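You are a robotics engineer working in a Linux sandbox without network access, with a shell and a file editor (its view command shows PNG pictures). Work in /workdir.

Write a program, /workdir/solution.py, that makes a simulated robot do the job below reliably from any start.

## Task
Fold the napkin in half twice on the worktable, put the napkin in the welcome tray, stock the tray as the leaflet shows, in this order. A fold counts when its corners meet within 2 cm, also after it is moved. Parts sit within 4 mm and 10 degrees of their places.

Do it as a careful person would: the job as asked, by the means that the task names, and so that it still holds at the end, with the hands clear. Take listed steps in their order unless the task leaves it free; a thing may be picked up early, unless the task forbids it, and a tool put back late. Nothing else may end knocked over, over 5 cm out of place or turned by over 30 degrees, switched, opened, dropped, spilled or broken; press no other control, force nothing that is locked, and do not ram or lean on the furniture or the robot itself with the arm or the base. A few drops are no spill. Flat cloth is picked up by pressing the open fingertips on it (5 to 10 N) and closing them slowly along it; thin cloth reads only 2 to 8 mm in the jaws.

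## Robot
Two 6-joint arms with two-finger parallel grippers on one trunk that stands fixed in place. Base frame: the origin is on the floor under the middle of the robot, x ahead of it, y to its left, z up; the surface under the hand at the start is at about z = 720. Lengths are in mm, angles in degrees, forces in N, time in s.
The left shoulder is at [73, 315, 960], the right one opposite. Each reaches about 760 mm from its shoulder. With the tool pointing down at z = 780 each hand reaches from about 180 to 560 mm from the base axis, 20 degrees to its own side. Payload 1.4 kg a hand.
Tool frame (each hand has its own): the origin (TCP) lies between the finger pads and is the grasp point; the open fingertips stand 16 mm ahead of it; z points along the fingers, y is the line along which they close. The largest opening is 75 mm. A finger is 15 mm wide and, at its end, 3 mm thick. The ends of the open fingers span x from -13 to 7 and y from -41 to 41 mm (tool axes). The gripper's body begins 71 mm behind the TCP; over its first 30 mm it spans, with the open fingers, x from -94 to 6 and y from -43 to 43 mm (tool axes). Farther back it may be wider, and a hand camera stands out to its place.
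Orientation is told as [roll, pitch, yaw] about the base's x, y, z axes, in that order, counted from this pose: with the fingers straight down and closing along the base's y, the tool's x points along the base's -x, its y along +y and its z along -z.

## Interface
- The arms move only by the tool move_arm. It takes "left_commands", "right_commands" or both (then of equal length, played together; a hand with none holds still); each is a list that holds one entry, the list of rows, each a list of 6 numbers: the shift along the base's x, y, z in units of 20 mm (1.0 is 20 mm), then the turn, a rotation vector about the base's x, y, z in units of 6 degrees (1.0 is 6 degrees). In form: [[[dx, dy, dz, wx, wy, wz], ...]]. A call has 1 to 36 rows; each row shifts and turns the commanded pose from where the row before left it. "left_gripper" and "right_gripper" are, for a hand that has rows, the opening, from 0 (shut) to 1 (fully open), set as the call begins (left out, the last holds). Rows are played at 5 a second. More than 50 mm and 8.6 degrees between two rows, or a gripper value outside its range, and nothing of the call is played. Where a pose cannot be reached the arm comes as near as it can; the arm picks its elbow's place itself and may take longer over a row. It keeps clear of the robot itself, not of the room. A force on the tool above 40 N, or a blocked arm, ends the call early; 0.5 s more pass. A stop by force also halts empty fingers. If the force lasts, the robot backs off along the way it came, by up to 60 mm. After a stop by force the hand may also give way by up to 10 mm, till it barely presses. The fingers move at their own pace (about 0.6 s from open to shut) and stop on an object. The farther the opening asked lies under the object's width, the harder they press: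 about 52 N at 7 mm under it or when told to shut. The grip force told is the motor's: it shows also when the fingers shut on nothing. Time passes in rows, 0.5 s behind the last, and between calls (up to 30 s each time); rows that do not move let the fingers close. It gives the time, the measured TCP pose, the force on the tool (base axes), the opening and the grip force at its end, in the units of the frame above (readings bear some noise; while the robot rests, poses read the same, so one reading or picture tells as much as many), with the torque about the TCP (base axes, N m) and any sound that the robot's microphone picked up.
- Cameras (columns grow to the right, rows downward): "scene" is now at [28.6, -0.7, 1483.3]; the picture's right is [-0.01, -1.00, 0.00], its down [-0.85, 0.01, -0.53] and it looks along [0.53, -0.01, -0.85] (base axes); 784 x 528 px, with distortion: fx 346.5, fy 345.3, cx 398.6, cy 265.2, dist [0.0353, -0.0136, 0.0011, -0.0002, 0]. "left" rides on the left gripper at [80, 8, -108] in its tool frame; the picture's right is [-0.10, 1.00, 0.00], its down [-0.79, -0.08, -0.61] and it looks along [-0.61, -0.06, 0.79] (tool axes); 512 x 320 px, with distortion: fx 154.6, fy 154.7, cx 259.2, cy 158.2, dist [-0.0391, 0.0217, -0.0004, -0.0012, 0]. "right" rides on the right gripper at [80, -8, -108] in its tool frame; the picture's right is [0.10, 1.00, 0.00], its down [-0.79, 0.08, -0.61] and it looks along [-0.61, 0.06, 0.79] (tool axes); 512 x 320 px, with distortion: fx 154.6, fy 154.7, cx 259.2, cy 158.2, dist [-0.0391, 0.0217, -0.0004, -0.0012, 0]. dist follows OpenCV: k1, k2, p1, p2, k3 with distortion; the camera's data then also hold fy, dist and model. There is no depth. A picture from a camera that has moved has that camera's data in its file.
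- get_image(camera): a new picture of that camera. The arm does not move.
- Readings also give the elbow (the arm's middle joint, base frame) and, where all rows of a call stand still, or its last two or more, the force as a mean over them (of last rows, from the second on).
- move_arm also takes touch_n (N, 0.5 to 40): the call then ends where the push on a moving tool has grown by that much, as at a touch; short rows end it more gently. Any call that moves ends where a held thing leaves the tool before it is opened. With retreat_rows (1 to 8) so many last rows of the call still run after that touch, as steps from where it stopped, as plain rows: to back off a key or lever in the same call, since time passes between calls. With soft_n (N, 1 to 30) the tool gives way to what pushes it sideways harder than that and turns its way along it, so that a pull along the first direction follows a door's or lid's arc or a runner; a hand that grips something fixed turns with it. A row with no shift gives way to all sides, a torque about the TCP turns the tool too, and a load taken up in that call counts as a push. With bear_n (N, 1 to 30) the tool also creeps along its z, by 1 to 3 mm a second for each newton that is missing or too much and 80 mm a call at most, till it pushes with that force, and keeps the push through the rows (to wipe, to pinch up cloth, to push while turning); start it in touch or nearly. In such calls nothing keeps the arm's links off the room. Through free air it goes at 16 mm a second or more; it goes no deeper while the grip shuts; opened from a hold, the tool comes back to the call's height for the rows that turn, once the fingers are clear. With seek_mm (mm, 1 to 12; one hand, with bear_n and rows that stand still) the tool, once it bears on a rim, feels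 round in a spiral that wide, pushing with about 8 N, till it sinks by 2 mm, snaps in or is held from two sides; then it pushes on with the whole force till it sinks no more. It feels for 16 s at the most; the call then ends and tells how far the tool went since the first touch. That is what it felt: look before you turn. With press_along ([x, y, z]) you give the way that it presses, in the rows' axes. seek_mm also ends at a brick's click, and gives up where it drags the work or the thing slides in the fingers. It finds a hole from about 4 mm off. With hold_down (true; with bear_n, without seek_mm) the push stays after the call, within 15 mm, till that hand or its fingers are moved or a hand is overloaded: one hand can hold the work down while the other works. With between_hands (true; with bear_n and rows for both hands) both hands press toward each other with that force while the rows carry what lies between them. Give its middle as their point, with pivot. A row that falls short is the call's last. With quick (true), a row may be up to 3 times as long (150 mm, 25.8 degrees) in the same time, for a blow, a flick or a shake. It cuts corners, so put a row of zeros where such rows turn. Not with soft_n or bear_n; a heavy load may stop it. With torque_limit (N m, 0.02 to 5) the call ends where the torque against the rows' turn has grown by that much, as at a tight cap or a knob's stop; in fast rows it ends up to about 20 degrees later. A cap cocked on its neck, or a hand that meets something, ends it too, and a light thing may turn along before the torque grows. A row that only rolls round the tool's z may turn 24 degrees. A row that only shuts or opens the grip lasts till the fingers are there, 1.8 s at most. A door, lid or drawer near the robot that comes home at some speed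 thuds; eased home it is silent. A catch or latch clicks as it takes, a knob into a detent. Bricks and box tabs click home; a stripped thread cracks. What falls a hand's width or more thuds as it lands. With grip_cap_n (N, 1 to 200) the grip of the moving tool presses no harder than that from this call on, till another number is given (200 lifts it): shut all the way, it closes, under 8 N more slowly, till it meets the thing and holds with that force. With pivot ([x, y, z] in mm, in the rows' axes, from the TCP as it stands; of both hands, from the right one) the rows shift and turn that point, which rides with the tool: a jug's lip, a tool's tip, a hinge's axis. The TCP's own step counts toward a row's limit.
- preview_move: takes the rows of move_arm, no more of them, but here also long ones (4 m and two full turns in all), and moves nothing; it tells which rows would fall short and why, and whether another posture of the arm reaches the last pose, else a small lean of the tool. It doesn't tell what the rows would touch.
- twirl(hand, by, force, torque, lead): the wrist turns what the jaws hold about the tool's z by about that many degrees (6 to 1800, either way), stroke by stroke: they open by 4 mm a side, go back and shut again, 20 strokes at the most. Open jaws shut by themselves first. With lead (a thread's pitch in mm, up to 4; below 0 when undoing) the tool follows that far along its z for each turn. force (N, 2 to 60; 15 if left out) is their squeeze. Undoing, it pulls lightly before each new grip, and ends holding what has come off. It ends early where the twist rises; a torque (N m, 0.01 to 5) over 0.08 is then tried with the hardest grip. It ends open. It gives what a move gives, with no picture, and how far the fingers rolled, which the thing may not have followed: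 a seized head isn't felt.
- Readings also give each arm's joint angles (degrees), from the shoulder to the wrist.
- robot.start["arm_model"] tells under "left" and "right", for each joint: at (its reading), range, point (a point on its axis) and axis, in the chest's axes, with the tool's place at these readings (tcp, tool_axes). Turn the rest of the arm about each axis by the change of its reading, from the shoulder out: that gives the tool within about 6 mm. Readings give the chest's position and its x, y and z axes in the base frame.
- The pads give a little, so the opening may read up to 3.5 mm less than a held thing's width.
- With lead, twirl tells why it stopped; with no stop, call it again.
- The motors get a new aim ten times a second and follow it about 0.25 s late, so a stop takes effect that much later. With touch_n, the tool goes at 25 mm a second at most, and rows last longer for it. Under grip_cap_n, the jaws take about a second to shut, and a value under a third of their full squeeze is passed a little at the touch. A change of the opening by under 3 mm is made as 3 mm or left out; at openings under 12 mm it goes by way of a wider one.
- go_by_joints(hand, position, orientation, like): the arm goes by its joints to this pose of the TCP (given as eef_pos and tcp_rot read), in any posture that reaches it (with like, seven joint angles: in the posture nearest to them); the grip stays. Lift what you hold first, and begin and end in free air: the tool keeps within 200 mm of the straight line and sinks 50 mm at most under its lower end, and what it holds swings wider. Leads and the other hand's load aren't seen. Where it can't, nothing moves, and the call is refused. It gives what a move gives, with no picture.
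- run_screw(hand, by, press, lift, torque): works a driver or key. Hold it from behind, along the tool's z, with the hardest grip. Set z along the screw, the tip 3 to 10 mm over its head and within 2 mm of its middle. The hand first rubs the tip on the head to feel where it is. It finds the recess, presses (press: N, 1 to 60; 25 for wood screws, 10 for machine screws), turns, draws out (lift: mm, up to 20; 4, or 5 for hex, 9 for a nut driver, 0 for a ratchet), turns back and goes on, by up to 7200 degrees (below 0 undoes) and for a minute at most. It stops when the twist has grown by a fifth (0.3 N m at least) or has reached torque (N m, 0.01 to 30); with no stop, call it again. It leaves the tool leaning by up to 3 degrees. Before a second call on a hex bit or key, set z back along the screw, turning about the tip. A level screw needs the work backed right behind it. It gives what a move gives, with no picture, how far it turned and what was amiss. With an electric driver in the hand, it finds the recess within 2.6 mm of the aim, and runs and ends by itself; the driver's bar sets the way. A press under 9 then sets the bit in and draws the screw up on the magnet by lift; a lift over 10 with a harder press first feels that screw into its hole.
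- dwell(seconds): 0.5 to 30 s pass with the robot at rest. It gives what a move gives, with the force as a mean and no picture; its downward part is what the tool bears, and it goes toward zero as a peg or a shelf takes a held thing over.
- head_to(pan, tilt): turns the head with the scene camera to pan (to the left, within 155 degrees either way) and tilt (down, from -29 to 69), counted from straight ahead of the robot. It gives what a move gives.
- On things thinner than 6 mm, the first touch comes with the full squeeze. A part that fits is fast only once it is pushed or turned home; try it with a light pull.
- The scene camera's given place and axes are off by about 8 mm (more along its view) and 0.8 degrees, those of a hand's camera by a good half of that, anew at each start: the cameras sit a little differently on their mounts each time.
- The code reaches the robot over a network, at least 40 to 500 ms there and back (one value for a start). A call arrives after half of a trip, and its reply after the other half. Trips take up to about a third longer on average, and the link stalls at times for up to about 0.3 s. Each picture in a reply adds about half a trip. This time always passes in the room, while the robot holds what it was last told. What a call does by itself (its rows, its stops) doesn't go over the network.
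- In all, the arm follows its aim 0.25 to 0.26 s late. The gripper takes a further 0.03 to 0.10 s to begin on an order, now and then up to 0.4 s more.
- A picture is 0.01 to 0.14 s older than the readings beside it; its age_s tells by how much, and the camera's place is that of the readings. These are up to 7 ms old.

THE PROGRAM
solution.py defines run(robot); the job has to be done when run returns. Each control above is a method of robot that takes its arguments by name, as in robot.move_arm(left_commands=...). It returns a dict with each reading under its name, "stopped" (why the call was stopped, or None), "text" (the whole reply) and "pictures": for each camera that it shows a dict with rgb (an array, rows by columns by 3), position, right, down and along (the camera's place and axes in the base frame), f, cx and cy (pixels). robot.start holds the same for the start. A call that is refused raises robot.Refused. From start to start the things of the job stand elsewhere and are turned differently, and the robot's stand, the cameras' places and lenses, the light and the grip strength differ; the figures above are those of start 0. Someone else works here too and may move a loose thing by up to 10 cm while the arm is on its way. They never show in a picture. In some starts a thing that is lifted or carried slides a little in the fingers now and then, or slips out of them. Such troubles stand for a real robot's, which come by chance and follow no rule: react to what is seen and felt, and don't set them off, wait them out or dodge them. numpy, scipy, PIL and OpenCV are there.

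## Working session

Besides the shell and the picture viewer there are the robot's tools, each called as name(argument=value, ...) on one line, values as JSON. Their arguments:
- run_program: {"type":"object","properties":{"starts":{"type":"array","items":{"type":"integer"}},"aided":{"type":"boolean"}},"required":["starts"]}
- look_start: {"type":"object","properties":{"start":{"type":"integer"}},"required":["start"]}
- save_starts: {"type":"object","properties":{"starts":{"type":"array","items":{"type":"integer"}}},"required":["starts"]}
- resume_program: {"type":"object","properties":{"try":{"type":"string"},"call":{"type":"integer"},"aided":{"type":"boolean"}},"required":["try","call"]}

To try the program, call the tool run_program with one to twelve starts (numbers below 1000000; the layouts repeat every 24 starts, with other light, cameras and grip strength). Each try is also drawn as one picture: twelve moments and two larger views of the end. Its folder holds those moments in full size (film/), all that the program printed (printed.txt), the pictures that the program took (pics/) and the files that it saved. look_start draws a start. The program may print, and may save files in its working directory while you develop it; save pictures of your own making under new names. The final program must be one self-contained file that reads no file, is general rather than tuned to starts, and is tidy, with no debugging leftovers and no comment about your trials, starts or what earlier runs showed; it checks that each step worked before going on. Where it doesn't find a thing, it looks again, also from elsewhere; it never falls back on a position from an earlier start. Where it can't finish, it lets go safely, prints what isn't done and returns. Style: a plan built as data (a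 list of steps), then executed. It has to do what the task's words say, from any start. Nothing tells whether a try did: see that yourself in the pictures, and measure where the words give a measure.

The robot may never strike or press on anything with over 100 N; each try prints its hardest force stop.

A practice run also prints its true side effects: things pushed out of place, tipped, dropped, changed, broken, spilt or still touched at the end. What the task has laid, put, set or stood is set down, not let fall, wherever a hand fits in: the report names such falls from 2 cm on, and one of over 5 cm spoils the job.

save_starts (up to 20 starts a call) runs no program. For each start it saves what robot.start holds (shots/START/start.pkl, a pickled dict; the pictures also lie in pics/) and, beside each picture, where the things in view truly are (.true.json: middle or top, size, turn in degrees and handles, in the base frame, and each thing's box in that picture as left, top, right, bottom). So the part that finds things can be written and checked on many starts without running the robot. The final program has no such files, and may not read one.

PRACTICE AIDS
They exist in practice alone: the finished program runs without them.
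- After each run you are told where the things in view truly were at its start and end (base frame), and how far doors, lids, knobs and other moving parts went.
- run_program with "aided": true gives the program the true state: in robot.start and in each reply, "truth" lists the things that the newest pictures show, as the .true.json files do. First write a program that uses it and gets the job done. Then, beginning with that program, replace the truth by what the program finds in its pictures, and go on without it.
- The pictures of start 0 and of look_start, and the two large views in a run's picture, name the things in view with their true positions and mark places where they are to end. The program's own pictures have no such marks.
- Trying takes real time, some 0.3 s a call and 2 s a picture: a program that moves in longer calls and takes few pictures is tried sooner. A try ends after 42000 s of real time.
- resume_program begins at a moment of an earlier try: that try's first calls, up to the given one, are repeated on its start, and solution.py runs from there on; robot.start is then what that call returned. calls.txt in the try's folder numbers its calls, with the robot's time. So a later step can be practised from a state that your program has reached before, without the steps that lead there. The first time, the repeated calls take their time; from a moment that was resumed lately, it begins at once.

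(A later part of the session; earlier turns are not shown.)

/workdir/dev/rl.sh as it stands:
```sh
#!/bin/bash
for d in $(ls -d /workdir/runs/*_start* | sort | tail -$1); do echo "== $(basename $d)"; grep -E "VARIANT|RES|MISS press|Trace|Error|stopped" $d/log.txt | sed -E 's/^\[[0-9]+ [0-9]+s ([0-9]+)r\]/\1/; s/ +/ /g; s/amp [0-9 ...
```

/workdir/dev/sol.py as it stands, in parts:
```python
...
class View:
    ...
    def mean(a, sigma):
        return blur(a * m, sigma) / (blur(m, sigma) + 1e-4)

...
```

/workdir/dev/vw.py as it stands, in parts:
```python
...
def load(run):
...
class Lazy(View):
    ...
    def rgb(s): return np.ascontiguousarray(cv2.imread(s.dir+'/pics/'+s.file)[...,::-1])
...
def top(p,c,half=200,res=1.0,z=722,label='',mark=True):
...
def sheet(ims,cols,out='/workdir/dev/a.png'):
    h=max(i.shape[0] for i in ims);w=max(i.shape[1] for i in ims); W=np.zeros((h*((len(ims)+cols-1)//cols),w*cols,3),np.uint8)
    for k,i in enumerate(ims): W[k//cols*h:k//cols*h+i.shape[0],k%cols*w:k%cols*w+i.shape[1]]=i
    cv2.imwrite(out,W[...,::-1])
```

```bash
cd /workdir/dev; cat src/z_job.py; cat p_lab13.py; cat hl.py | head -120
```

```text
# ---------------------------------------------------------------- the job


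@dataclass
class Step:
    """A step of the job. `shape` tells whether the napkin looks as it should after it; if not, the napkin is begun anew."""
    text: str
    work: callable
    arguments: tuple = ()
    shape: callable = None


class Job(NapkinWork):
    """Carries out a plan."""

    def napkin_step(self, step, before):
        """Tells whether a step on the napkin worked. It is tried again while the napkin keeps the shape from the step before."""
        for _ in range(3):
            grips = self.grips
            try:
                step.work(self)
            except Trouble as trouble:
                HOOK('trouble', trouble)
                self.grips = grips
                self.handlings += 1
                self.see_cloth()
                if before.shape and before.shape(self):
                    continue
                return False
            self.see_cloth()
            HOOK('did', step, step.shape(self))
            return step.shape(self)
        return False

    def carry_out(self, plan):
        """Does the steps in their order. `done` counts those that hold."""
        self.done = 0
        while self.done < len(plan):
            step = plan[self.done]
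            if step.shape is None:
                step.work(self, *step.arguments)
            elif not self.napkin_step(step, plan[self.done - 1]):
                self.done = next(k for k, other in enumerate(plan) if other.shape)
                if self.handlings >= MOST_HANDLINGS:
                    raise Trouble('the corners of the napkin do not come together')
                continue
            self.done += 1

    def withdraw(self):
        """Lets go of what the hands hold, tidies up and takes the hands away."""
        for action in (*(functools.partial(self.rid_of, arm) for arm in self.arms), self.return_tray, self.park):
                action()


# The leaflet's steps, with the pocket of each part.
LEAFLET = {'the flask': [(FLASK, 0)],
           'the jars': [(CRANBERRY, 1), (APRICOT, 2), (HONEY, 3)],
           'the heart and the bell': [(HEART, 6), (BELL, 5)],
           'the cups': [(CUP, 4), (CUP, 7)]}
PLAN = [Step('find the things on the table', Job.survey, [kind for items in LEAFLET.values() for kind, _ in items]),
        Step('make room beside the tray', Job.shift_tray),
        Step('spread the napkin', Job.spread, shape=Job.lies_open),
        Step('fold the napkin in half', Job.fold_once, shape=Job.is_strip),
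        Step('turn the napkin', Job.swivel, shape=Job.is_strip),
        Step('fold the napkin in half again', Job.fold_again, shape=Job.is_packet),
        Step('flatten the corners of the napkin', Job.pat, shape=Job.is_packet),
        Step('put the napkin in the tray', Job.put_in_tray, shape=Job.lies_in_tray),
        *(Step(f'set {name} in the tray', Job.stock_all, items) for name, items in LEAFLET.items()),
        Step('check the parts in the tray', Job.check_stock),
        Step('leave the tray where it stood', Job.return_tray)]


def run(robot):
    job = Job(robot)
    try:
        job.carry_out(PLAN)
    except Exception as trouble:
        HOOK('trouble', trouble)
        job.withdraw()
        print(f'Stopped: {trouble}. Not done:', '; '.join(step.text for step in PLAN[job.done:]))
    else:
        print('The napkin is folded twice and lies in the stocked tray.')


HOOK=lambda *a: None
import sys; sys.path.insert(0,'/workdir/dev')
from hl import *
import hs
LIMIT=2700
class Late(BaseException): pass
_o=Worker.observe
def observe(s):
    if time.time()-STATE['t0']>LIMIT: raise Late
    _o(s)
Worker.observe=observe
def stored(f):
    def g(s,*a): store(s,f"{f.__name__}_{STATE['n']}"); return f(s,*a)
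    g.__name__=f.__name__; return g
def stage_hooks(w,other):
    def hook(tag,*a):
        other(tag,*a); P=list(STATE.get('P',{}).values())
        if tag in('ridge','shut','hang') and w.layers==2 and P[0].exact or tag in('lifted','down') and P[0].squeeze<30:
            keep(w.body.picture('scene').placed(w.head.p,w.head.R),'stage',stage=tag,layers=w.layers,pinches=P,poses=[x.pose for x in STATE['P']],openings=[x.opening for x in STATE['P']])
            log('  STAGE',w.layers,tag,nap_state(),[x.opening for x in STATE['P']])
            if tag in('ridge','lifted'): keep(w.glance(max(STATE['P'],key=lambda x:STATE['P'][x].opening)),'hstage',stage=tag)
    return hook
_i=Job.__init__
def init(s,robot): _i(s,robot); part_hooks(s,stage_hooks(s,nap_hooks(s)))
Job.__init__=init
def change(A,B): D=(B-A)[:,:2]; return max(norm(a-b) for a in D for b in D)
def trials(w):
    rng=np.random.default_rng(int(abs(w.head.p[0])*1000)); arm=w.right
    for kind in rng.permutation(list('ABCD')):
        try:
            a,b,c,d=w.in_order(w.cloth); p=w.by_last_fold(); inward=p.anchor; C0=OC()
            if kind=='A': p=replace(p,anchor=None,press=20)
            if kind=='D': p=replace(p,point=p.point-5*inward,opening=30)
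            if kind=='C':
                O,A=(b,a) if w.open_corner==3 else (c,d); u=unit(A-O); inward=np.cross(Z,u); inward*=np.sign(inward@(w.cloth.middle-O))
                p=replace(p,point=O+40*u+10*inward,yaw=bearing(u),anchor=inward)
            P=w.choose_pinches({arm:p},10,range(0,41,5)); sol.HOOK('plan',P); p=P[arm]
            try:
                w.pinch(P,DRAG_HEIGHT); c1=change(C0,OC()); op=arm.opening; n=nib_of(arm.pose)
                w.carry([{arm:(at_height(n-k*inward,TABLE_Z+z),turn(np.radians(r)*np.cross(Z,-inward))@p.pose[1])} for k,z,r in((5,50,0),(25,30,10),(45,8,20))],pace=14,loaded=True); op2=arm.opening
            finally: w.let_go([arm],26)
            g=w.grips; w.see_cloth(); w.grips=[(b+c)/2+w.cloth.middle-np.mean([a,b,c,d],axis=0)]
            log('TRIAL',kind,f'op {op}>{op2} lifted {c1:.0f} end {change(C0,OC()):.0f}')
        except Trouble as t: log('TRIAL',kind,str(t)[:60]); w.see_cloth(); w.grips=[(b+c)/2]
        except TypeError: log('TRIAL',kind,'no pinch')
@guarded
def run(robot):
    w=Job(robot)
    try:
        w.carry_out(PLAN[:5])
        st=PLAN[5]; store(w,f"fold_again_{STATE['n']}"); w.napkin_step(st,PLAN[4])
        trials(w)
        w.napkin_step(PLAN[7],PLAN[1]); log('END')
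    except Late: log('LATE')
"""logging for the real flow: truth is used for the logs alone"""
from hs import *
import hs
KN={'schnapps flask':FLASK,'cranberry jam jar':CRANBERRY,'apricot jam jar':APRICOT,'little honey jar':HONEY,'pewter cup':CUP,'souvenir cow bell':BELL,'wooden heart':HEART}
OFF=np.zeros(3)
def tpart(kind,near):
    T=[t for t in STATE['truth'] or [] if KN.get(t['name']) is kind and 'centre' in t]
    return min(T,key=lambda t:norm(t['centre']+OFF-near)) if T else None
def perr(p):
    t=tpart(p.kind,p.middle)
    if not t: return '?'
    return f"{p.middle-t['centre']-OFF} tilt {np.degrees(np.arccos(clamp(p.pose[1][2,2]))):.0f}/{t['tilt']}"
def toff(kind,pocket,near):
    t=tpart(kind,near); y=truth('welcome tray')
    if not(t and y): return '?'
    T=Tray(np.array(y['centre'],float),y['yaw']); s=Tray.seat(T.rack,pocket)[0]
    return f"{np.array(t['centre'])-s-kind.height/2*Z} tilt {t['tilt']}"+(f" yaw {wrap(t['yaw']-y['yaw'],180):.0f}" if kind.slab else '')
def part_hooks(w,other=None):
    def hook(tag,*a):
        if tag=='sight':
            p,s,v=a; log('SIGHT',p.kind.name,'err',perr(s),'moved',s.middle-p.middle,f'score {s.score:.0f} fit {s.fit:.2f}'); STATE['pics'][-1].update(parts=[s],what='sight')
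        elif tag=='atpick':
            arm,pick,mv=a; STATE['mv']=mv; log('PICK',arm.name,mv.hold.kind.name,'ypl',ypl(pick.pose[1]),'w',mv.hold.width,'pad',mv.hold.pad[2],'open',pick.opening,f'cost {mv.cost:.1f}','err',arm.pose[0]-pick.pose[0],'goal',mv.goal.pocket,mv.goal.pose[0])
        elif tag=='inhand':
            h,foot,fit,v,pose,hand=a; p=replace(h,foot=foot).part_at(pose)
            log('  inhand',f'fit {fit:.2f}','shift',foot[0]-h.foot[0],'turn',np.degrees(turn_of(foot[1]@h.foot[1].T)),'err',perr(p))
            if STATE['pics'][-1]['view'] is not v: keep(v,'glance',pose=pose)
            STATE['pics'][-1].update(parts=[p],what='inhand',hold=h,hand=hand,tool=pose)
        elif tag=='level': log('  level',a[0])
        elif tag=='rack':
            r,fit,v,b=a; log('  rack',f'fit {fit:.2f}',r[0]-w.tray.rack[0],np.degrees(turn_of(r[1]@w.tray.axes.T))); STATE['pics'][-1]['view'] is v and STATE['pics'][-1].update(rack=r,seated=dict(w.seated))
        elif tag=='off': mv=STATE['mv']; log('  OFF',a[0],'true',toff(mv.hold.kind,mv.goal.pocket,a[1].pose[0]))
        elif tag in('down','over','rim') and len(a)>1:
            f=unit(flat(-a[1][1]@a[0].camera.p)); d=a[0].pose[0]-a[1][0]; log('  '+tag.upper(),np.array([d@f,d@np.cross(Z,f),d[2]]),'F',a[0].force)
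        elif tag=='set': log('  SET',a[0].hold.part_at(a[0].pose).pose[0]-a[1][0],'F',a[0].force)
        elif tag=='kept': log('  KEPT',round(angle_between(a[0].foot[1],a[1].foot[1])),a[1].foot[0]-a[0].foot[0])
        elif tag=='inpocket':
            s,seat,v,pocket=a; keep(v,'glance',what='seated',parts=[s],seat=seat,pocket=pocket,hand=w.right.own_pixels(),seated=dict(w.seated)); R=seat[1].T@s.pose[1]
            log('INPOCKET',s.kind.name,sits_in(s,seat),s.pose[0]-seat[0],f'tilt {np.degrees(np.arccos(clamp(R[2,2]))):.0f} yaw {wrap(bearing(R[:,0]),180):.0f} fit {s.fit:.2f} score {s.score:.0f} true',toff(s.kind,pocket,s.middle))
        elif tag=='seated': log('SEATED',a[0].name); dump()
        elif tag=='final': p,k=a; log('FINAL',p.kind.name,f'{p.fit:.2f} {p.score:.0f}',toff(p.kind,k,p.middle))
        elif tag=='trouble': log('TROUBLE',a[0],[l.split('in ')[-1] for l in traceback.format_exc().split('\n') if 'File' in l][-4:]); dump()
        elif other: other(tag,*a)
    sol.HOOK=hook
_obs=Worker.observe
def obs(s):
    t0=time.process_time(); _obs(s); T=[t for t in STATE['truth'] or [] if t['name']=='worktable']
    if T: OFF[:2]=(s.table.low+s.table.high)/2-T[0]['top'][:2]
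    y=truth('welcome tray'); STATE['pics'][-1].update(parts=list(map(replace,s.loose)),cloth=s.cloth,tray=s.tray)
    bad=[f'{p.kind.name[:5]} {p.score:.0f} {perr(p)}' for p in s.loose if p.score<SURE or not tpart(p.kind,p.middle) or norm(p.middle-tpart(p.kind,p.middle)['centre']-OFF)>8] if y else [f'{p.kind.name[:5]} {p.score:.0f} {p.middle}' for p in s.loose if p.score<SURE]
    log(f'OBSERVE cpu {time.process_time()-t0:.1f}',*([ 'tray',(s.tray.centre-y['centre']-OFF)[:2],round(wrap(s.tray.yaw-y['yaw']),1),y['centre'][:2],y['yaw']] if y else []),*bad)
Worker.observe=obs
hs.nap=lambda *a:None
def store(w,name):
    r=w.body.robot; w.body.robot=w.body.last=None; pickle.dump((w.__dict__,OFF),open(name+'.pkl','wb')); w.body.robot=r; log('SAVED',name,'after call',STATE['n'])
def restored(cls,robot,path):
    w=cls.__new__(cls); w.__dict__,OFF[:]=pickle.load(open(path,'rb')); w.body.robot=robot; return w
Kind.__reduce__=lambda k:(kind_named,(k.name,))
def kind_named(n): return [k for k in KN.values() if k.name==n][0]

def nap_state():
    t=truth('napkin')
    if not t or 'own_corners' not in t: return '?'
    oc=OC(); xy=max(norm((a-b)[:2]) for a in oc for b in oc)
    return f"gaps {gaps()} xy {xy:.0f} z {(oc[:,2]-720).round().astype(int).tolist()}"
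def nap_hooks(w):
    def hook(tag,*a):
        if tag=='plan':
            STATE['P']=a[0]; [p for p in STATE['pics'] if p['tag']=='scene'][-1].update(pinches=list(a[0].values())); log('PLAN',w.handlings,[(x.name[0],p.point.round(),round(p.yaw),p.lean) for x,p in a[0].items()])
        elif tag=='note': log('NOTE',a[0])
        elif tag=='stripes': STATE['stripes']=a
        elif tag=='miss':
            when,arm,pinch,miss=a; amp,patch,v=STATE['stripes']; keep(v,'stripes',what=when,patch=patch,miss=miss,pose=arm.pose,pinch=pinch,opening=arm.opening); d=nib_of(arm.pose)-pinch.point
            log(f'  MISS {when} {arm.name} op {pinch.opening} {miss:.1f} amp {amp:.2f} believed {d@heading(pinch.yaw+90):.1f} along {d@heading(pinch.yaw):.1f} z {d[2]:.1f} roll {np.degrees(arm.pose[1][2,1]):.1f}')
        elif tag in('shut','lifted') and any(p.exact for p in STATE.get('P',{}).values()): log('  ',tag,*[f'{x.name[0]} open {x.opening}' for x in STATE['P']])
        elif tag=='did':
            STATE['pics'][-1].update(what=a[0].work.__name__,ok=a[1]); log('DID',a[0].work.__name__,a[1],nap_state()); dump()
    return hook
_see=ClothWork.see_cloth
def see_cloth(s):
    c=_see(s); STATE['pics'][-1].update(grips=list(s.grips),layers=s.layers,open_corner=s.open_corner,seen=True)
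    try: m=s.measures(); log('CLOTH',f'area {c.area/NAPKIN**2:.2f} sides',m[0].round(),'blunt',m[1].round(),nap_state())
    except Exception as e: log('CLOTH',e)
    return c
ClothWork.see_cloth=see_cloth
```

```bash
cd /workdir/runs; for s in 1032 1034 1038 1039 1041 1043 1044 1050; do echo "== $s"; awk '/SAVED fold_again/{f=1} f' 119_start$s/log.txt | grep -E "PLAN|MISS|STAGE|DID|shut|lifted" | awk '/DID/{print; exit} {print}' | sed -E 's/ +/ /g; s/array//g; s/amp [0-9.]+ //' | cut -c1-170; done
```

```text
== 1032
[285 676s 1622r] PLAN 8 [('l', ([426., 95., 720.]), -80, 35), ('r', ([445., -13., 720.]), 100, 35)]
[294 693s 1642r] MISS hover left op 74 -0.4 believed -0.2 along -0.0 z 11.4 roll 0.1
[295 693s 1643r] MISS hover right op 44 -0.7 believed -0.6 along -0.1 z 9.2 roll -0.4
[301 699s 1662r] MISS press left op 74 0.5 believed -1.2 along -1.7 z -1.7 roll -0.6
[301 699s 1662r] MISS press right op 44 -0.9 believed -0.5 along -1.4 z -0.1 roll -0.0
[305 708s 1714r] STAGE 2 ridge gaps [217, 220, 3, 3, 219, 218] xy 220 z [2, 10, 12, 5] [25.1, 1.8]
[307 712s 1727r] shut l open 2.3 r open 1.8
[308 712s 1729r] STAGE 2 shut gaps [195, 192, 4, 7, 199, 189] xy 198 z [3, 9, 11, 3] [2.3, 1.8]
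[309 713s 1735r] lifted l open 2.3 r open 1.8
[314 721s 1779r] STAGE 2 hang gaps [44, 40, 35, 13, 32, 53] xy 45 z [45, 25, 53, 52] [2.3, 1.8]
[320 741s 1831r] DID fold_again False gaps [48, 15, 41, 7, 10, 54] xy 52 z [1, 14, 9, 1]
== 1034
[160 356s 934r] PLAN 6 [('l', ([493., 109., 720.]), -86, 35), ('r', ([501., -4., 720.]), 94, 35)]
[168 370s 948r] MISS hover left op 74 1.3 believed 0.8 along 0.3 z 10.9 roll 0.6
[171 373s 951r] MISS hover right op 44 -0.8 believed 0.4 along 0.2 z 10.7 roll -0.4
[174 375s 961r] MISS press left op 74 -0.3 believed -0.9 along -4.1 z -2.4 roll -0.7
[174 375s 961r] MISS press right op 44 -1.4 believed -0.2 along -2.9 z 1.4 roll 0.4
[178 386s 1045r] STAGE 2 ridge gaps [240, 241, 3, 9, 242, 239] xy 242 z [8, 2, 1, 1] [25.2, 2.6]
[180 393s 1091r] shut l open 4.1 r open 2.6
[181 393s 1093r] STAGE 2 shut gaps [227, 230, 4, 9, 230, 227] xy 230 z [7, 2, 1, 1] [4.1, 2.6]
[182 395s 1101r] lifted l open 4.1 r open 2.6
[186 401s 1140r] STAGE 2 hang gaps [26, 15, 6, 13, 26, 14] xy 26 z [52, 50, 46, 49] [4.1, 2.6]
[192 419s 1207r] DID fold_again True gaps [14, 7, 5, 10, 11, 6] xy 11 z [1, 9, 7, 5]
== 1038
[179 406s 1017r] PLAN 4 [('l', ([501., 77., 720.]), -88, 35), ('r', ([505., -32., 720.]), 92, 35)]
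[188 423s 1036r] MISS hover left op 74 2.9 believed 0.6 along 0.5 z 12.6 roll 0.3
[192 427s 1043r] MISS hover right op 44 1.0 believed -0.5 along 0.8 z 9.9 roll -0.4
[198 433s 1059r] MISS press left op 74 4.0 believed -1.4 along -4.7 z -0.8 roll -0.8
[198 433s 1059r] MISS press right op 44 0.3 believed -2.7 along -2.7 z 0.4 roll 0.3
[205 442s 1106r] MISS press left op 74 2.4 believed -2.3 along -3.6 z 0.9 roll -0.4
[212 450s 1147r] MISS press left op 74 2.1 believed -2.6 along -3.2 z 0.8 roll -0.4
[217 463s 1250r] STAGE 2 ridge gaps [238, 231, 11, 3, 234, 234] xy 238 z [1, 4, 9, 2] [25.9, 2.4]
[219 465s 1269r] shut l open 2.9 r open 2.4
[220 465s 1270r] STAGE 2 shut gaps [224, 206, 27, 3, 209, 221] xy 224 z [1, 8, 6, 2] [2.9, 2.4]
[221 467s 1281r] lifted l open 2.9 r open 2.4
[226 475s 1329r] STAGE 2 hang gaps [12, 35, 31, 5, 34, 13] xy 31 z [45, 50, 64, 49] [2.9, 2.4]
[232 493s 1397r] DID fold_again False gaps [9, 27, 30, 7, 32, 11] xy 32 z [2, 11, 4, 1]
== 1039
[161 370s 864r] PLAN 4 [('l', ([502., 6., 720.]), -95, 25), ('r', ([ 493., -104., 720.]), 85, 40)]
[170 386s 880r] MISS hover left op 44 -4.7 believed -1.7 along -0.9 z 10.0 roll -1.2
[175 391s 885r] MISS hover right op 74 1.0 believed 1.1 along -1.5 z 11.6 roll 0.4
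[179 394s 894r] MISS press left op 44 4.5 believed 7.2 along -2.0 z -2.4 roll 0.2
[179 394s 894r] MISS press right op 74 -1.6 believed 2.9 along -4.4 z -3.3 roll 1.0
[185 401s 928r] MISS press left op 44 -5.0 believed -3.6 along -5.6 z -1.6 roll -0.2
[191 408s 962r] MISS press left op 44 1.2 believed 2.8 along -2.2 z -2.4 roll -0.2
[195 416s 1009r] STAGE 2 ridge gaps [239, 237, 14, 4, 239, 237] xy 239 z [1, 4, 17, 3] [1.7, 24.4]
[197 419s 1026r] shut l open 1.7 r open 2.6
[198 419s 1028r] STAGE 2 shut gaps [230, 223, 14, 7, 229, 224] xy 230 z [1, 4, 17, 3] [1.7, 2.6]
[199 420s 1039r] lifted l open 1.7 r open 2.6
[204 428s 1095r] STAGE 2 hang gaps [38, 42, 15, 29, 46, 32] xy 42 z [32, 54, 57, 59] [1.7, 2.6]
[210 447s 1173r] DID fold_again False gaps [26, 12, 5, 19, 30, 9] xy 30 z [1, 1, 1, 2]
== 1041
[186 487s 1189r] PLAN 6 [('l', ([502., -1., 720.]), -97, 25), ('r', ([ 489., -109., 720.]), 83, 40)]
[195 506s 1216r] MISS hover left op 44 0.6 believed 1.7 along 0.6 z 13.4 roll 0.2
[196 506s 1217r] MISS hover right op 74 -0.8 believed 0.5 along -1.0 z 9.4 roll 0.2
[202 514s 1235r] MISS press left op 44 3.5 believed 2.1 along -0.9 z -1.6 roll 0.1
[202 514s 1235r] MISS press right op 74 -4.3 believed 1.3 along -4.9 z -2.3 roll 0.4
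[210 526s 1270r] MISS press left op 44 2.2 believed 1.7 along -3.4 z -1.7 roll 0.6
[210 526s 1270r] MISS press right op 74 -2.9 believed 5.3 along -5.9 z -2.2 roll 1.1
[218 538s 1306r] MISS press left op 44 -2.6 believed 0.1 along -0.7 z -0.6 roll 0.6
[218 538s 1306r] MISS press right op 74 -2.3 believed 5.2 along -3.0 z -0.7 roll 0.7
[225 549s 1348r] MISS press left op 44 0.6 believed 3.1 along -1.8 z -0.7 roll 0.5
[229 558s 1407r] STAGE 2 ridge gaps [247, 234, 25, 5, 232, 250] xy 250 z [1, 1, 9, 5] [2.2, 25.4]
[231 561s 1425r] shut l open 2.2 r open 3.0
[232 561s 1428r] STAGE 2 shut gaps [226, 199, 39, 5, 198, 228] xy 228 z [1, 1, 7, 5] [2.2, 3.0]
[233 564s 1439r] lifted l open 2.2 r open 3.0
[237 572s 1498r] STAGE 2 hang gaps [44, 42, 66, 7, 34, 42] xy 59 z [56, 34, 64, 55] [2.2, 3.0]
[243 593s 1572r] DID fold_again False gaps [49, 8, 51, 7, 3, 46] xy 51 z [1, 4, 1, 7]
== 1043
[285 666s 1767r] PLAN 10 [('l', ([449., 20., 720.]), -94, 35), ('r', ([442., -89., 720.]), 86, 35)]
[294 684s 1785r] MISS hover left op 44 -0.9 believed -1.5 along -1.1 z 9.5 roll -0.2
[297 687s 1788r] MISS hover right op 74 1.1 believed 0.6 along -0.2 z 11.3 roll -0.1
[300 688s 1794r] MISS press left op 44 3.5 believed 3.1 along -1.9 z 0.7 roll 0.2
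[300 688s 1794r] MISS press right op 74 0.5 believed 2.7 along -5.2 z -1.8 roll 1.0
[307 696s 1819r] MISS press left op 44 -1.6 believed -2.0 along -2.4 z 0.9 roll -0.1
[311 708s 1889r] STAGE 2 ridge gaps [243, 238, 5, 13, 245, 236] xy 245 z [1, 7, 10, 12] [2.9, 27.0]
[313 711s 1900r] shut l open 2.9 r open 2.7
[314 711s 1901r] STAGE 2 shut gaps [226, 220, 5, 13, 227, 219] xy 227 z [1, 6, 9, 12] [2.9, 2.7]
[315 713s 1907r] lifted l open 2.9 r open 2.7
[319 719s 1934r] STAGE 2 hang gaps [28, 52, 12, 21, 34, 44] xy 49 z [46, 42, 41, 59] [2.9, 2.7]
[325 737s 1982r] DID fold_again True gaps [15, 15, 2, 15, 13, 15] xy 15 z [1, 2, 1, 14]
== 1044
[336 892s 2050r] PLAN 9 [('l', ([483., 153., 720.]), -85, 35), ('r', ([492., 43., 720.]), 95, 35)]
[345 914s 2078r] MISS hover left op 74 -0.5 believed -0.0 along 0.4 z 9.8 roll -0.2
[349 919s 2085r] MISS hover right op 44 -0.9 believed -0.4 along 1.5 z 11.7 roll 0.3
[355 927s 2101r] MISS press left op 74 1.7 believed 3.3 along -4.4 z 0.1 roll -0.6
[355 927s 2101r] MISS press right op 44 -1.8 believed -2.3 along -2.1 z -0.8 roll 0.1
[363 940s 2136r] MISS press left op 74 -1.1 believed -3.3 along -6.4 z -1.6 roll -0.8
[363 940s 2136r] MISS press right op 44 -0.4 believed -2.3 along -3.4 z -0.1 roll -0.3
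[367 950s 2185r] STAGE 2 ridge gaps [252, 255, 5, 7, 250, 257] xy 257 z [1, 2, 1, 3] [26.2, 1.6]
[369 959s 2216r] shut l open 3.3 r open 1.6
[370 959s 2219r] STAGE 2 shut gaps [242, 234, 19, 7, 229, 246] xy 246 z [1, 6, 1, 3] [3.3, 1.6]
[371 961s 2228r] lifted l open 3.3 r open 1.6
[375 969s 2259r] STAGE 2 hang gaps [39, 14, 40, 5, 9, 39] xy 30 z [47, 20, 47, 45] [3.3, 1.6]
[381 991s 2315r] DID fold_again False gaps [40, 9, 41, 5, 13, 42] xy 42 z [3, 4, 1, 1]
== 1050
[129 317s 732r] PLAN 3 [('l', ([422., 65., 720.]), -88, 35), ('r', ([426., -45., 720.]), 92, 35)]
[137 334s 751r] MISS hover left op 74 -2.0 believed 0.2 along 0.9 z 12.7 roll 0.2
[140 337s 754r] MISS hover right op 44 0.8 believed -0.2 along -0.3 z 10.6 roll 0.0
[143 340s 767r] MISS press left op 74 -1.3 believed 3.4 along -1.8 z 0.9 roll -0.5
[143 340s 767r] MISS press right op 44 -0.1 believed -2.5 along -0.2 z 1.0 roll 0.6
[148 351s 852r] STAGE 2 ridge gaps [241, 242, 4, 7, 245, 238] xy 245 z [1, 3, 4, 6] [25.8, 1.7]
[150 355s 871r] shut l open 2.7 r open 1.7
[151 355s 873r] STAGE 2 shut gaps [237, 230, 4, 14, 241, 226] xy 241 z [1, 3, 4, 5] [2.7, 1.7]
[152 357s 884r] lifted l open 2.7 r open 1.7
[156 364s 926r] STAGE 2 hang gaps [26, 38, 10, 21, 34, 32] xy 37 z [27, 45, 47, 40] [2.7, 1.7]
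[162 383s 999r] DID fold_again False gaps [14, 9, 4, 20, 16, 7] xy 20 z [1, 4, 6, 1]
```

```bash
cd /workdir/dev; cat vw.py; cat hs.py | head -90
```

```text
import sys,pickle,glob; sys.path.insert(0,'/workdir/dev')
from sol import *
def load(run):
    d=glob.glob(f'/workdir/runs/{run}')[0]; F=glob.glob(d+'/pics.pkl') or sorted(glob.glob(d+'/pics.part.*'))
    P=pickle.loads(b''.join(open(f,'rb').read() for f in F))
    import os
    calls=[int(l.split()[0]) for l in open(d+'/calls.txt') if 'get_image' in l]
    files=sorted((f for f in os.listdir(d+'/pics') if f.endswith('png') and not f.startswith('000')),key=lambda f:int(f.split('_')[0])); M=dict(zip(calls,files))
    for p in P:
        if p['view'].rgb is None:
            f=M[int(p['view'].file.split('_')[0])]; assert f.split('_')[1]==p['view'].file.split('_')[1]; p['view'].file=f
            v=p['view']; del v.rgb; v.__class__=Lazy; v.dir=d
            if p.get('hand') is not None and p['hand'].ndim==1: p['hand']=np.unpackbits(p['hand']).reshape(320,512)>0
    return P
class Lazy(View):
    def rgb(s): return np.ascontiguousarray(cv2.imread(s.dir+'/pics/'+s.file)[...,::-1])
def tr(p,name):
    T=[t for t in p['truth'] or [] if t['name']==name and 'centre' in t]; return T[0] if T else None
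def top(p,c,half=200,res=1.0,z=722,label='',mark=True):
    s=np.arange(half,-half,-res); x,y=np.meshgrid(c[0]+s,c[1]+s,indexing='ij'); v=p['view']
    P=np.stack([x,y,np.full(x.shape,z)],-1); uv=v.project(P)
    im=cv2.remap(v.rgb,uv[...,0].astype('f4'),uv[...,1].astype('f4'),cv2.INTER_CUBIC)
    t=tr(p,'napkin')
    if t and mark:
        for i,k in enumerate(t['own_corners']):
            k=v.p+(np.array(k)-v.p)*(z-v.p[2])/(k[2]-v.p[2]); q=(int((c[1]+half-k[1])/res),int((c[0]+half-k[0])/res))
            cv2.circle(im,q,3,(0,0,255),-1); cv2.putText(im,str(i),(q[0]+5,q[1]),0,.5,(0,0,255),1)
    cv2.putText(im,label,(3,14),0,.5,(0,90,0),2); return im
def sheet(ims,cols,out='/workdir/dev/a.png'):
    h=max(i.shape[0] for i in ims);w=max(i.shape[1] for i in ims); W=np.zeros((h*((len(ims)+cols-1)//cols),w*cols,3),np.uint8)
    for k,i in enumerate(ims): W[k//cols*h:k//cols*h+i.shape[0],k%cols*w:k%cols*w+i.shape[1]]=i
    cv2.imwrite(out,W[...,::-1])
"""dev harness: logging wrappers round the built module"""
import sys,pickle,time,os,traceback
sys.path.insert(0,'/workdir/dev')
import sol
from sol import *
np.set_printoptions(precision=1,suppress=True,linewidth=200)
_F=None; STATE=dict(n=0,t=0,truth=None,t0=time.time(),pics=[])
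def log(*a):
    global _F
    if _F is None: _F=open('log.txt','w')
    _F.write(f"[{STATE['n']} {STATE['t']:.0f}s {time.time()-STATE['t0']:.0f}r] "+' '.join(str(x) for x in a)+'\n');_F.flush()
_call=Body.call
def call(self,control,**k):
    r=_call(self,control,**k); STATE['n']+=1; self.last=r if 'left_eef_pos' in r else getattr(self,'last',None); STATE['t']=r.get('time_s',STATE['t'])
    if r.get('truth') is not None: STATE['truth']=r['truth']
    if control!='preview_move':
      for l in r['text'].split('\n'):
        if any(w in l for w in('reach','sound','touch','left the','slip','heard')): log('   !',l[:160])
    if r['stopped']: log('   stopped',r['stopped'])
    return r
Body.call=call
def truth(name):
    T=[t for t in STATE['truth'] or [] if t['name']==name and 'centre' in t]
    return T[0] if T else None
def ypl(R):
    a=Rotation.from_matrix(R@DOWN.T).as_euler('xyz',degrees=True); return np.array([a[2],-a[1],a[0]])
def keep(view,tag,**k):
    P=STATE['pics']; P.append(dict(n=STATE['n'],view=view,tag=tag,truth=STATE['truth'],**k))
    if len(P)>6:
        p=P[-6]; p['view']=v=copy.copy(p['view']); v.rgb=None
        if 'raw' in p: p['raw']=v=copy.copy(p['raw']); v.rgb=None
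        if p.get('cloth') is not None: p['cloth']=replace(p['cloth'],points=p['cloth'].points.astype('f4'),redness=p['cloth'].redness.astype('f2'))
        if p.get('hand') is not None: p['hand']=np.packbits(p['hand'])
        if 'patch' in p: p['patch']=p['patch'].astype('u1')
_pic=Body.picture
def picture(s,c):
    v=_pic(s,c); v.file=f"{STATE['n']:03d}_{c}.png"; return v
Body.picture=picture
_look=Body.look
def look(self,arm,*a,**k):
    v=_look(self,arm,*a,**k); fit,w,g,sp=self.last_fit
    log(f'  look {arm.name} fit {fit:.2f} innov',w.p-g.p,np.degrees(turn_of(w.R@g.R.T)),'resid',w.p-v.p,'at',arm.pose[0],ypl(arm.pose[1]),'mount',arm.mount,f'{arm.tip_match:.2f}')
    keep(v,arm.name,pose=arm.pose,read=arm.read,opening=arm.opening,fit=fit,raw=w)
    return v
Body.look=look
def dump(): pickle.dump(STATE['pics'],open('pics.pkl','wb'))
def guarded(f):
    def run(robot):
        if 'arm_model' not in robot.start:
            pass
        try: f(robot)
        except Exception: log(traceback.format_exc()); print('EXC',traceback.format_exc()[-300:])
        finally: dump()
    return run

def setup(robot):
    """aided dev start: park, level, map in the true frame"""
    b=Body(robot)
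    b.play({a:a.along_joints(a.joints(park(a))) for a in b.arms}); b.call('head_to',pan=0,tilt=58)
    head,mid=level_on_table(b.picture('scene'))
    off=flat(mid-[t for t in STATE['truth'] if t['name']=='worktable'][0]['top'][:2]); log('map off',off)
    head=head.moved(-off); M=TableMap(mid-off[:2])
    t=truth('welcome tray'); d=(M.points-t['centre'])@turn(np.radians(t['yaw'])*Z)
    cov=(abs(d[...,0])<140)&(abs(d[...,1])<200); M.add(head,cov)
    return b,head,M,cov
def park(a): return np.array([150,a.side*555,1000.]),tool(a.side*70,10)
def startno(): return int(os.getcwd().split('start')[-1])

def tsolids():
    if STATE.get('sid') is not STATE['all']: STATE['sid']=STATE['all']; STATE['sol']=_tsolids()
    return STATE['sol']
def _tsolids():
    out=[]
    for t in STATE['all']:
        if 'centre' in t and 'size' in t and t['name']!='napkin':
            R=turn(np.radians(t['yaw'])*Z); h=np.array(t['size'])/2; c=np.array(t['centre'])
            if t.get('tilt',0)>45: h=np.array([h[2],h[2],h[0]]) if 'flask' not in t['name'] else np.array([45,45,20])
            if t['name']=='welcome tray': out+=Tray(c,t['yaw']).solids(); continue
            if 'leaflet' in t['name']: out.append(Solid(c+[50,0,0],R,h-[0,50,0])); continue
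            out.append(Solid(c,R,h))
    return out
def aided(cls,robot):
    class W(cls):
        def things(s): return tsolids()
    globals()['W']=W; W.__qualname__='W'; W.__module__='hs'
    w=W(robot); w.park(); w.body.call('head_to',pan=0,tilt=58)
    head,mid=level_on_table(w.body.picture('scene')); STATE['all']=STATE['truth']
    off=flat(mid-[t for t in STATE['truth'] if t['name']=='worktable'][0]['top'][:2]); log('map off',off)
    w.head=head.moved(-off); w.table=M=TableMap(mid-off[:2])
    t=truth('welcome tray'); d=(M.points-t['centre'])@turn(np.radians(t['yaw'])*Z)
```

```bash
cd /workdir/dev; cat > t180.py <<'E'
from vw import *
ims=[]
for s,g in ((1032,54),(1034,14),(1038,32),(1039,30),(1041,51),(1043,15),(1044,42),(1050,20)):
    P=load(f'119_start{s}')
    h=[p for p in P if p['tag']=='hstage' and p['stage']=='ridge'][0]
    im=cv2.resize(h['view'].rgb[90:290,130:390],None,fx=1.6,fy=1.6,interpolation=cv2.INTER_CUBIC); cv2.putText(im,f'{s} {g}',(3,18),0,.6,(0,0,255),2); ims.append(im)
    for st in('shut',):
        p=[p for p in P if p['tag']=='stage' and p['stage']==st][0]; c=np.mean([q.point for q in p['pinches']],axis=0); ims.append(top(p,c,160,1.0,label=st))
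    p=[p for p in P if p.get('what')=='fold_again'][0]; ims.append(top(p,p['cloth'].middle,112,.7))
sheet(ims,6)
E
python t180.py
```

```text
(no output)
```

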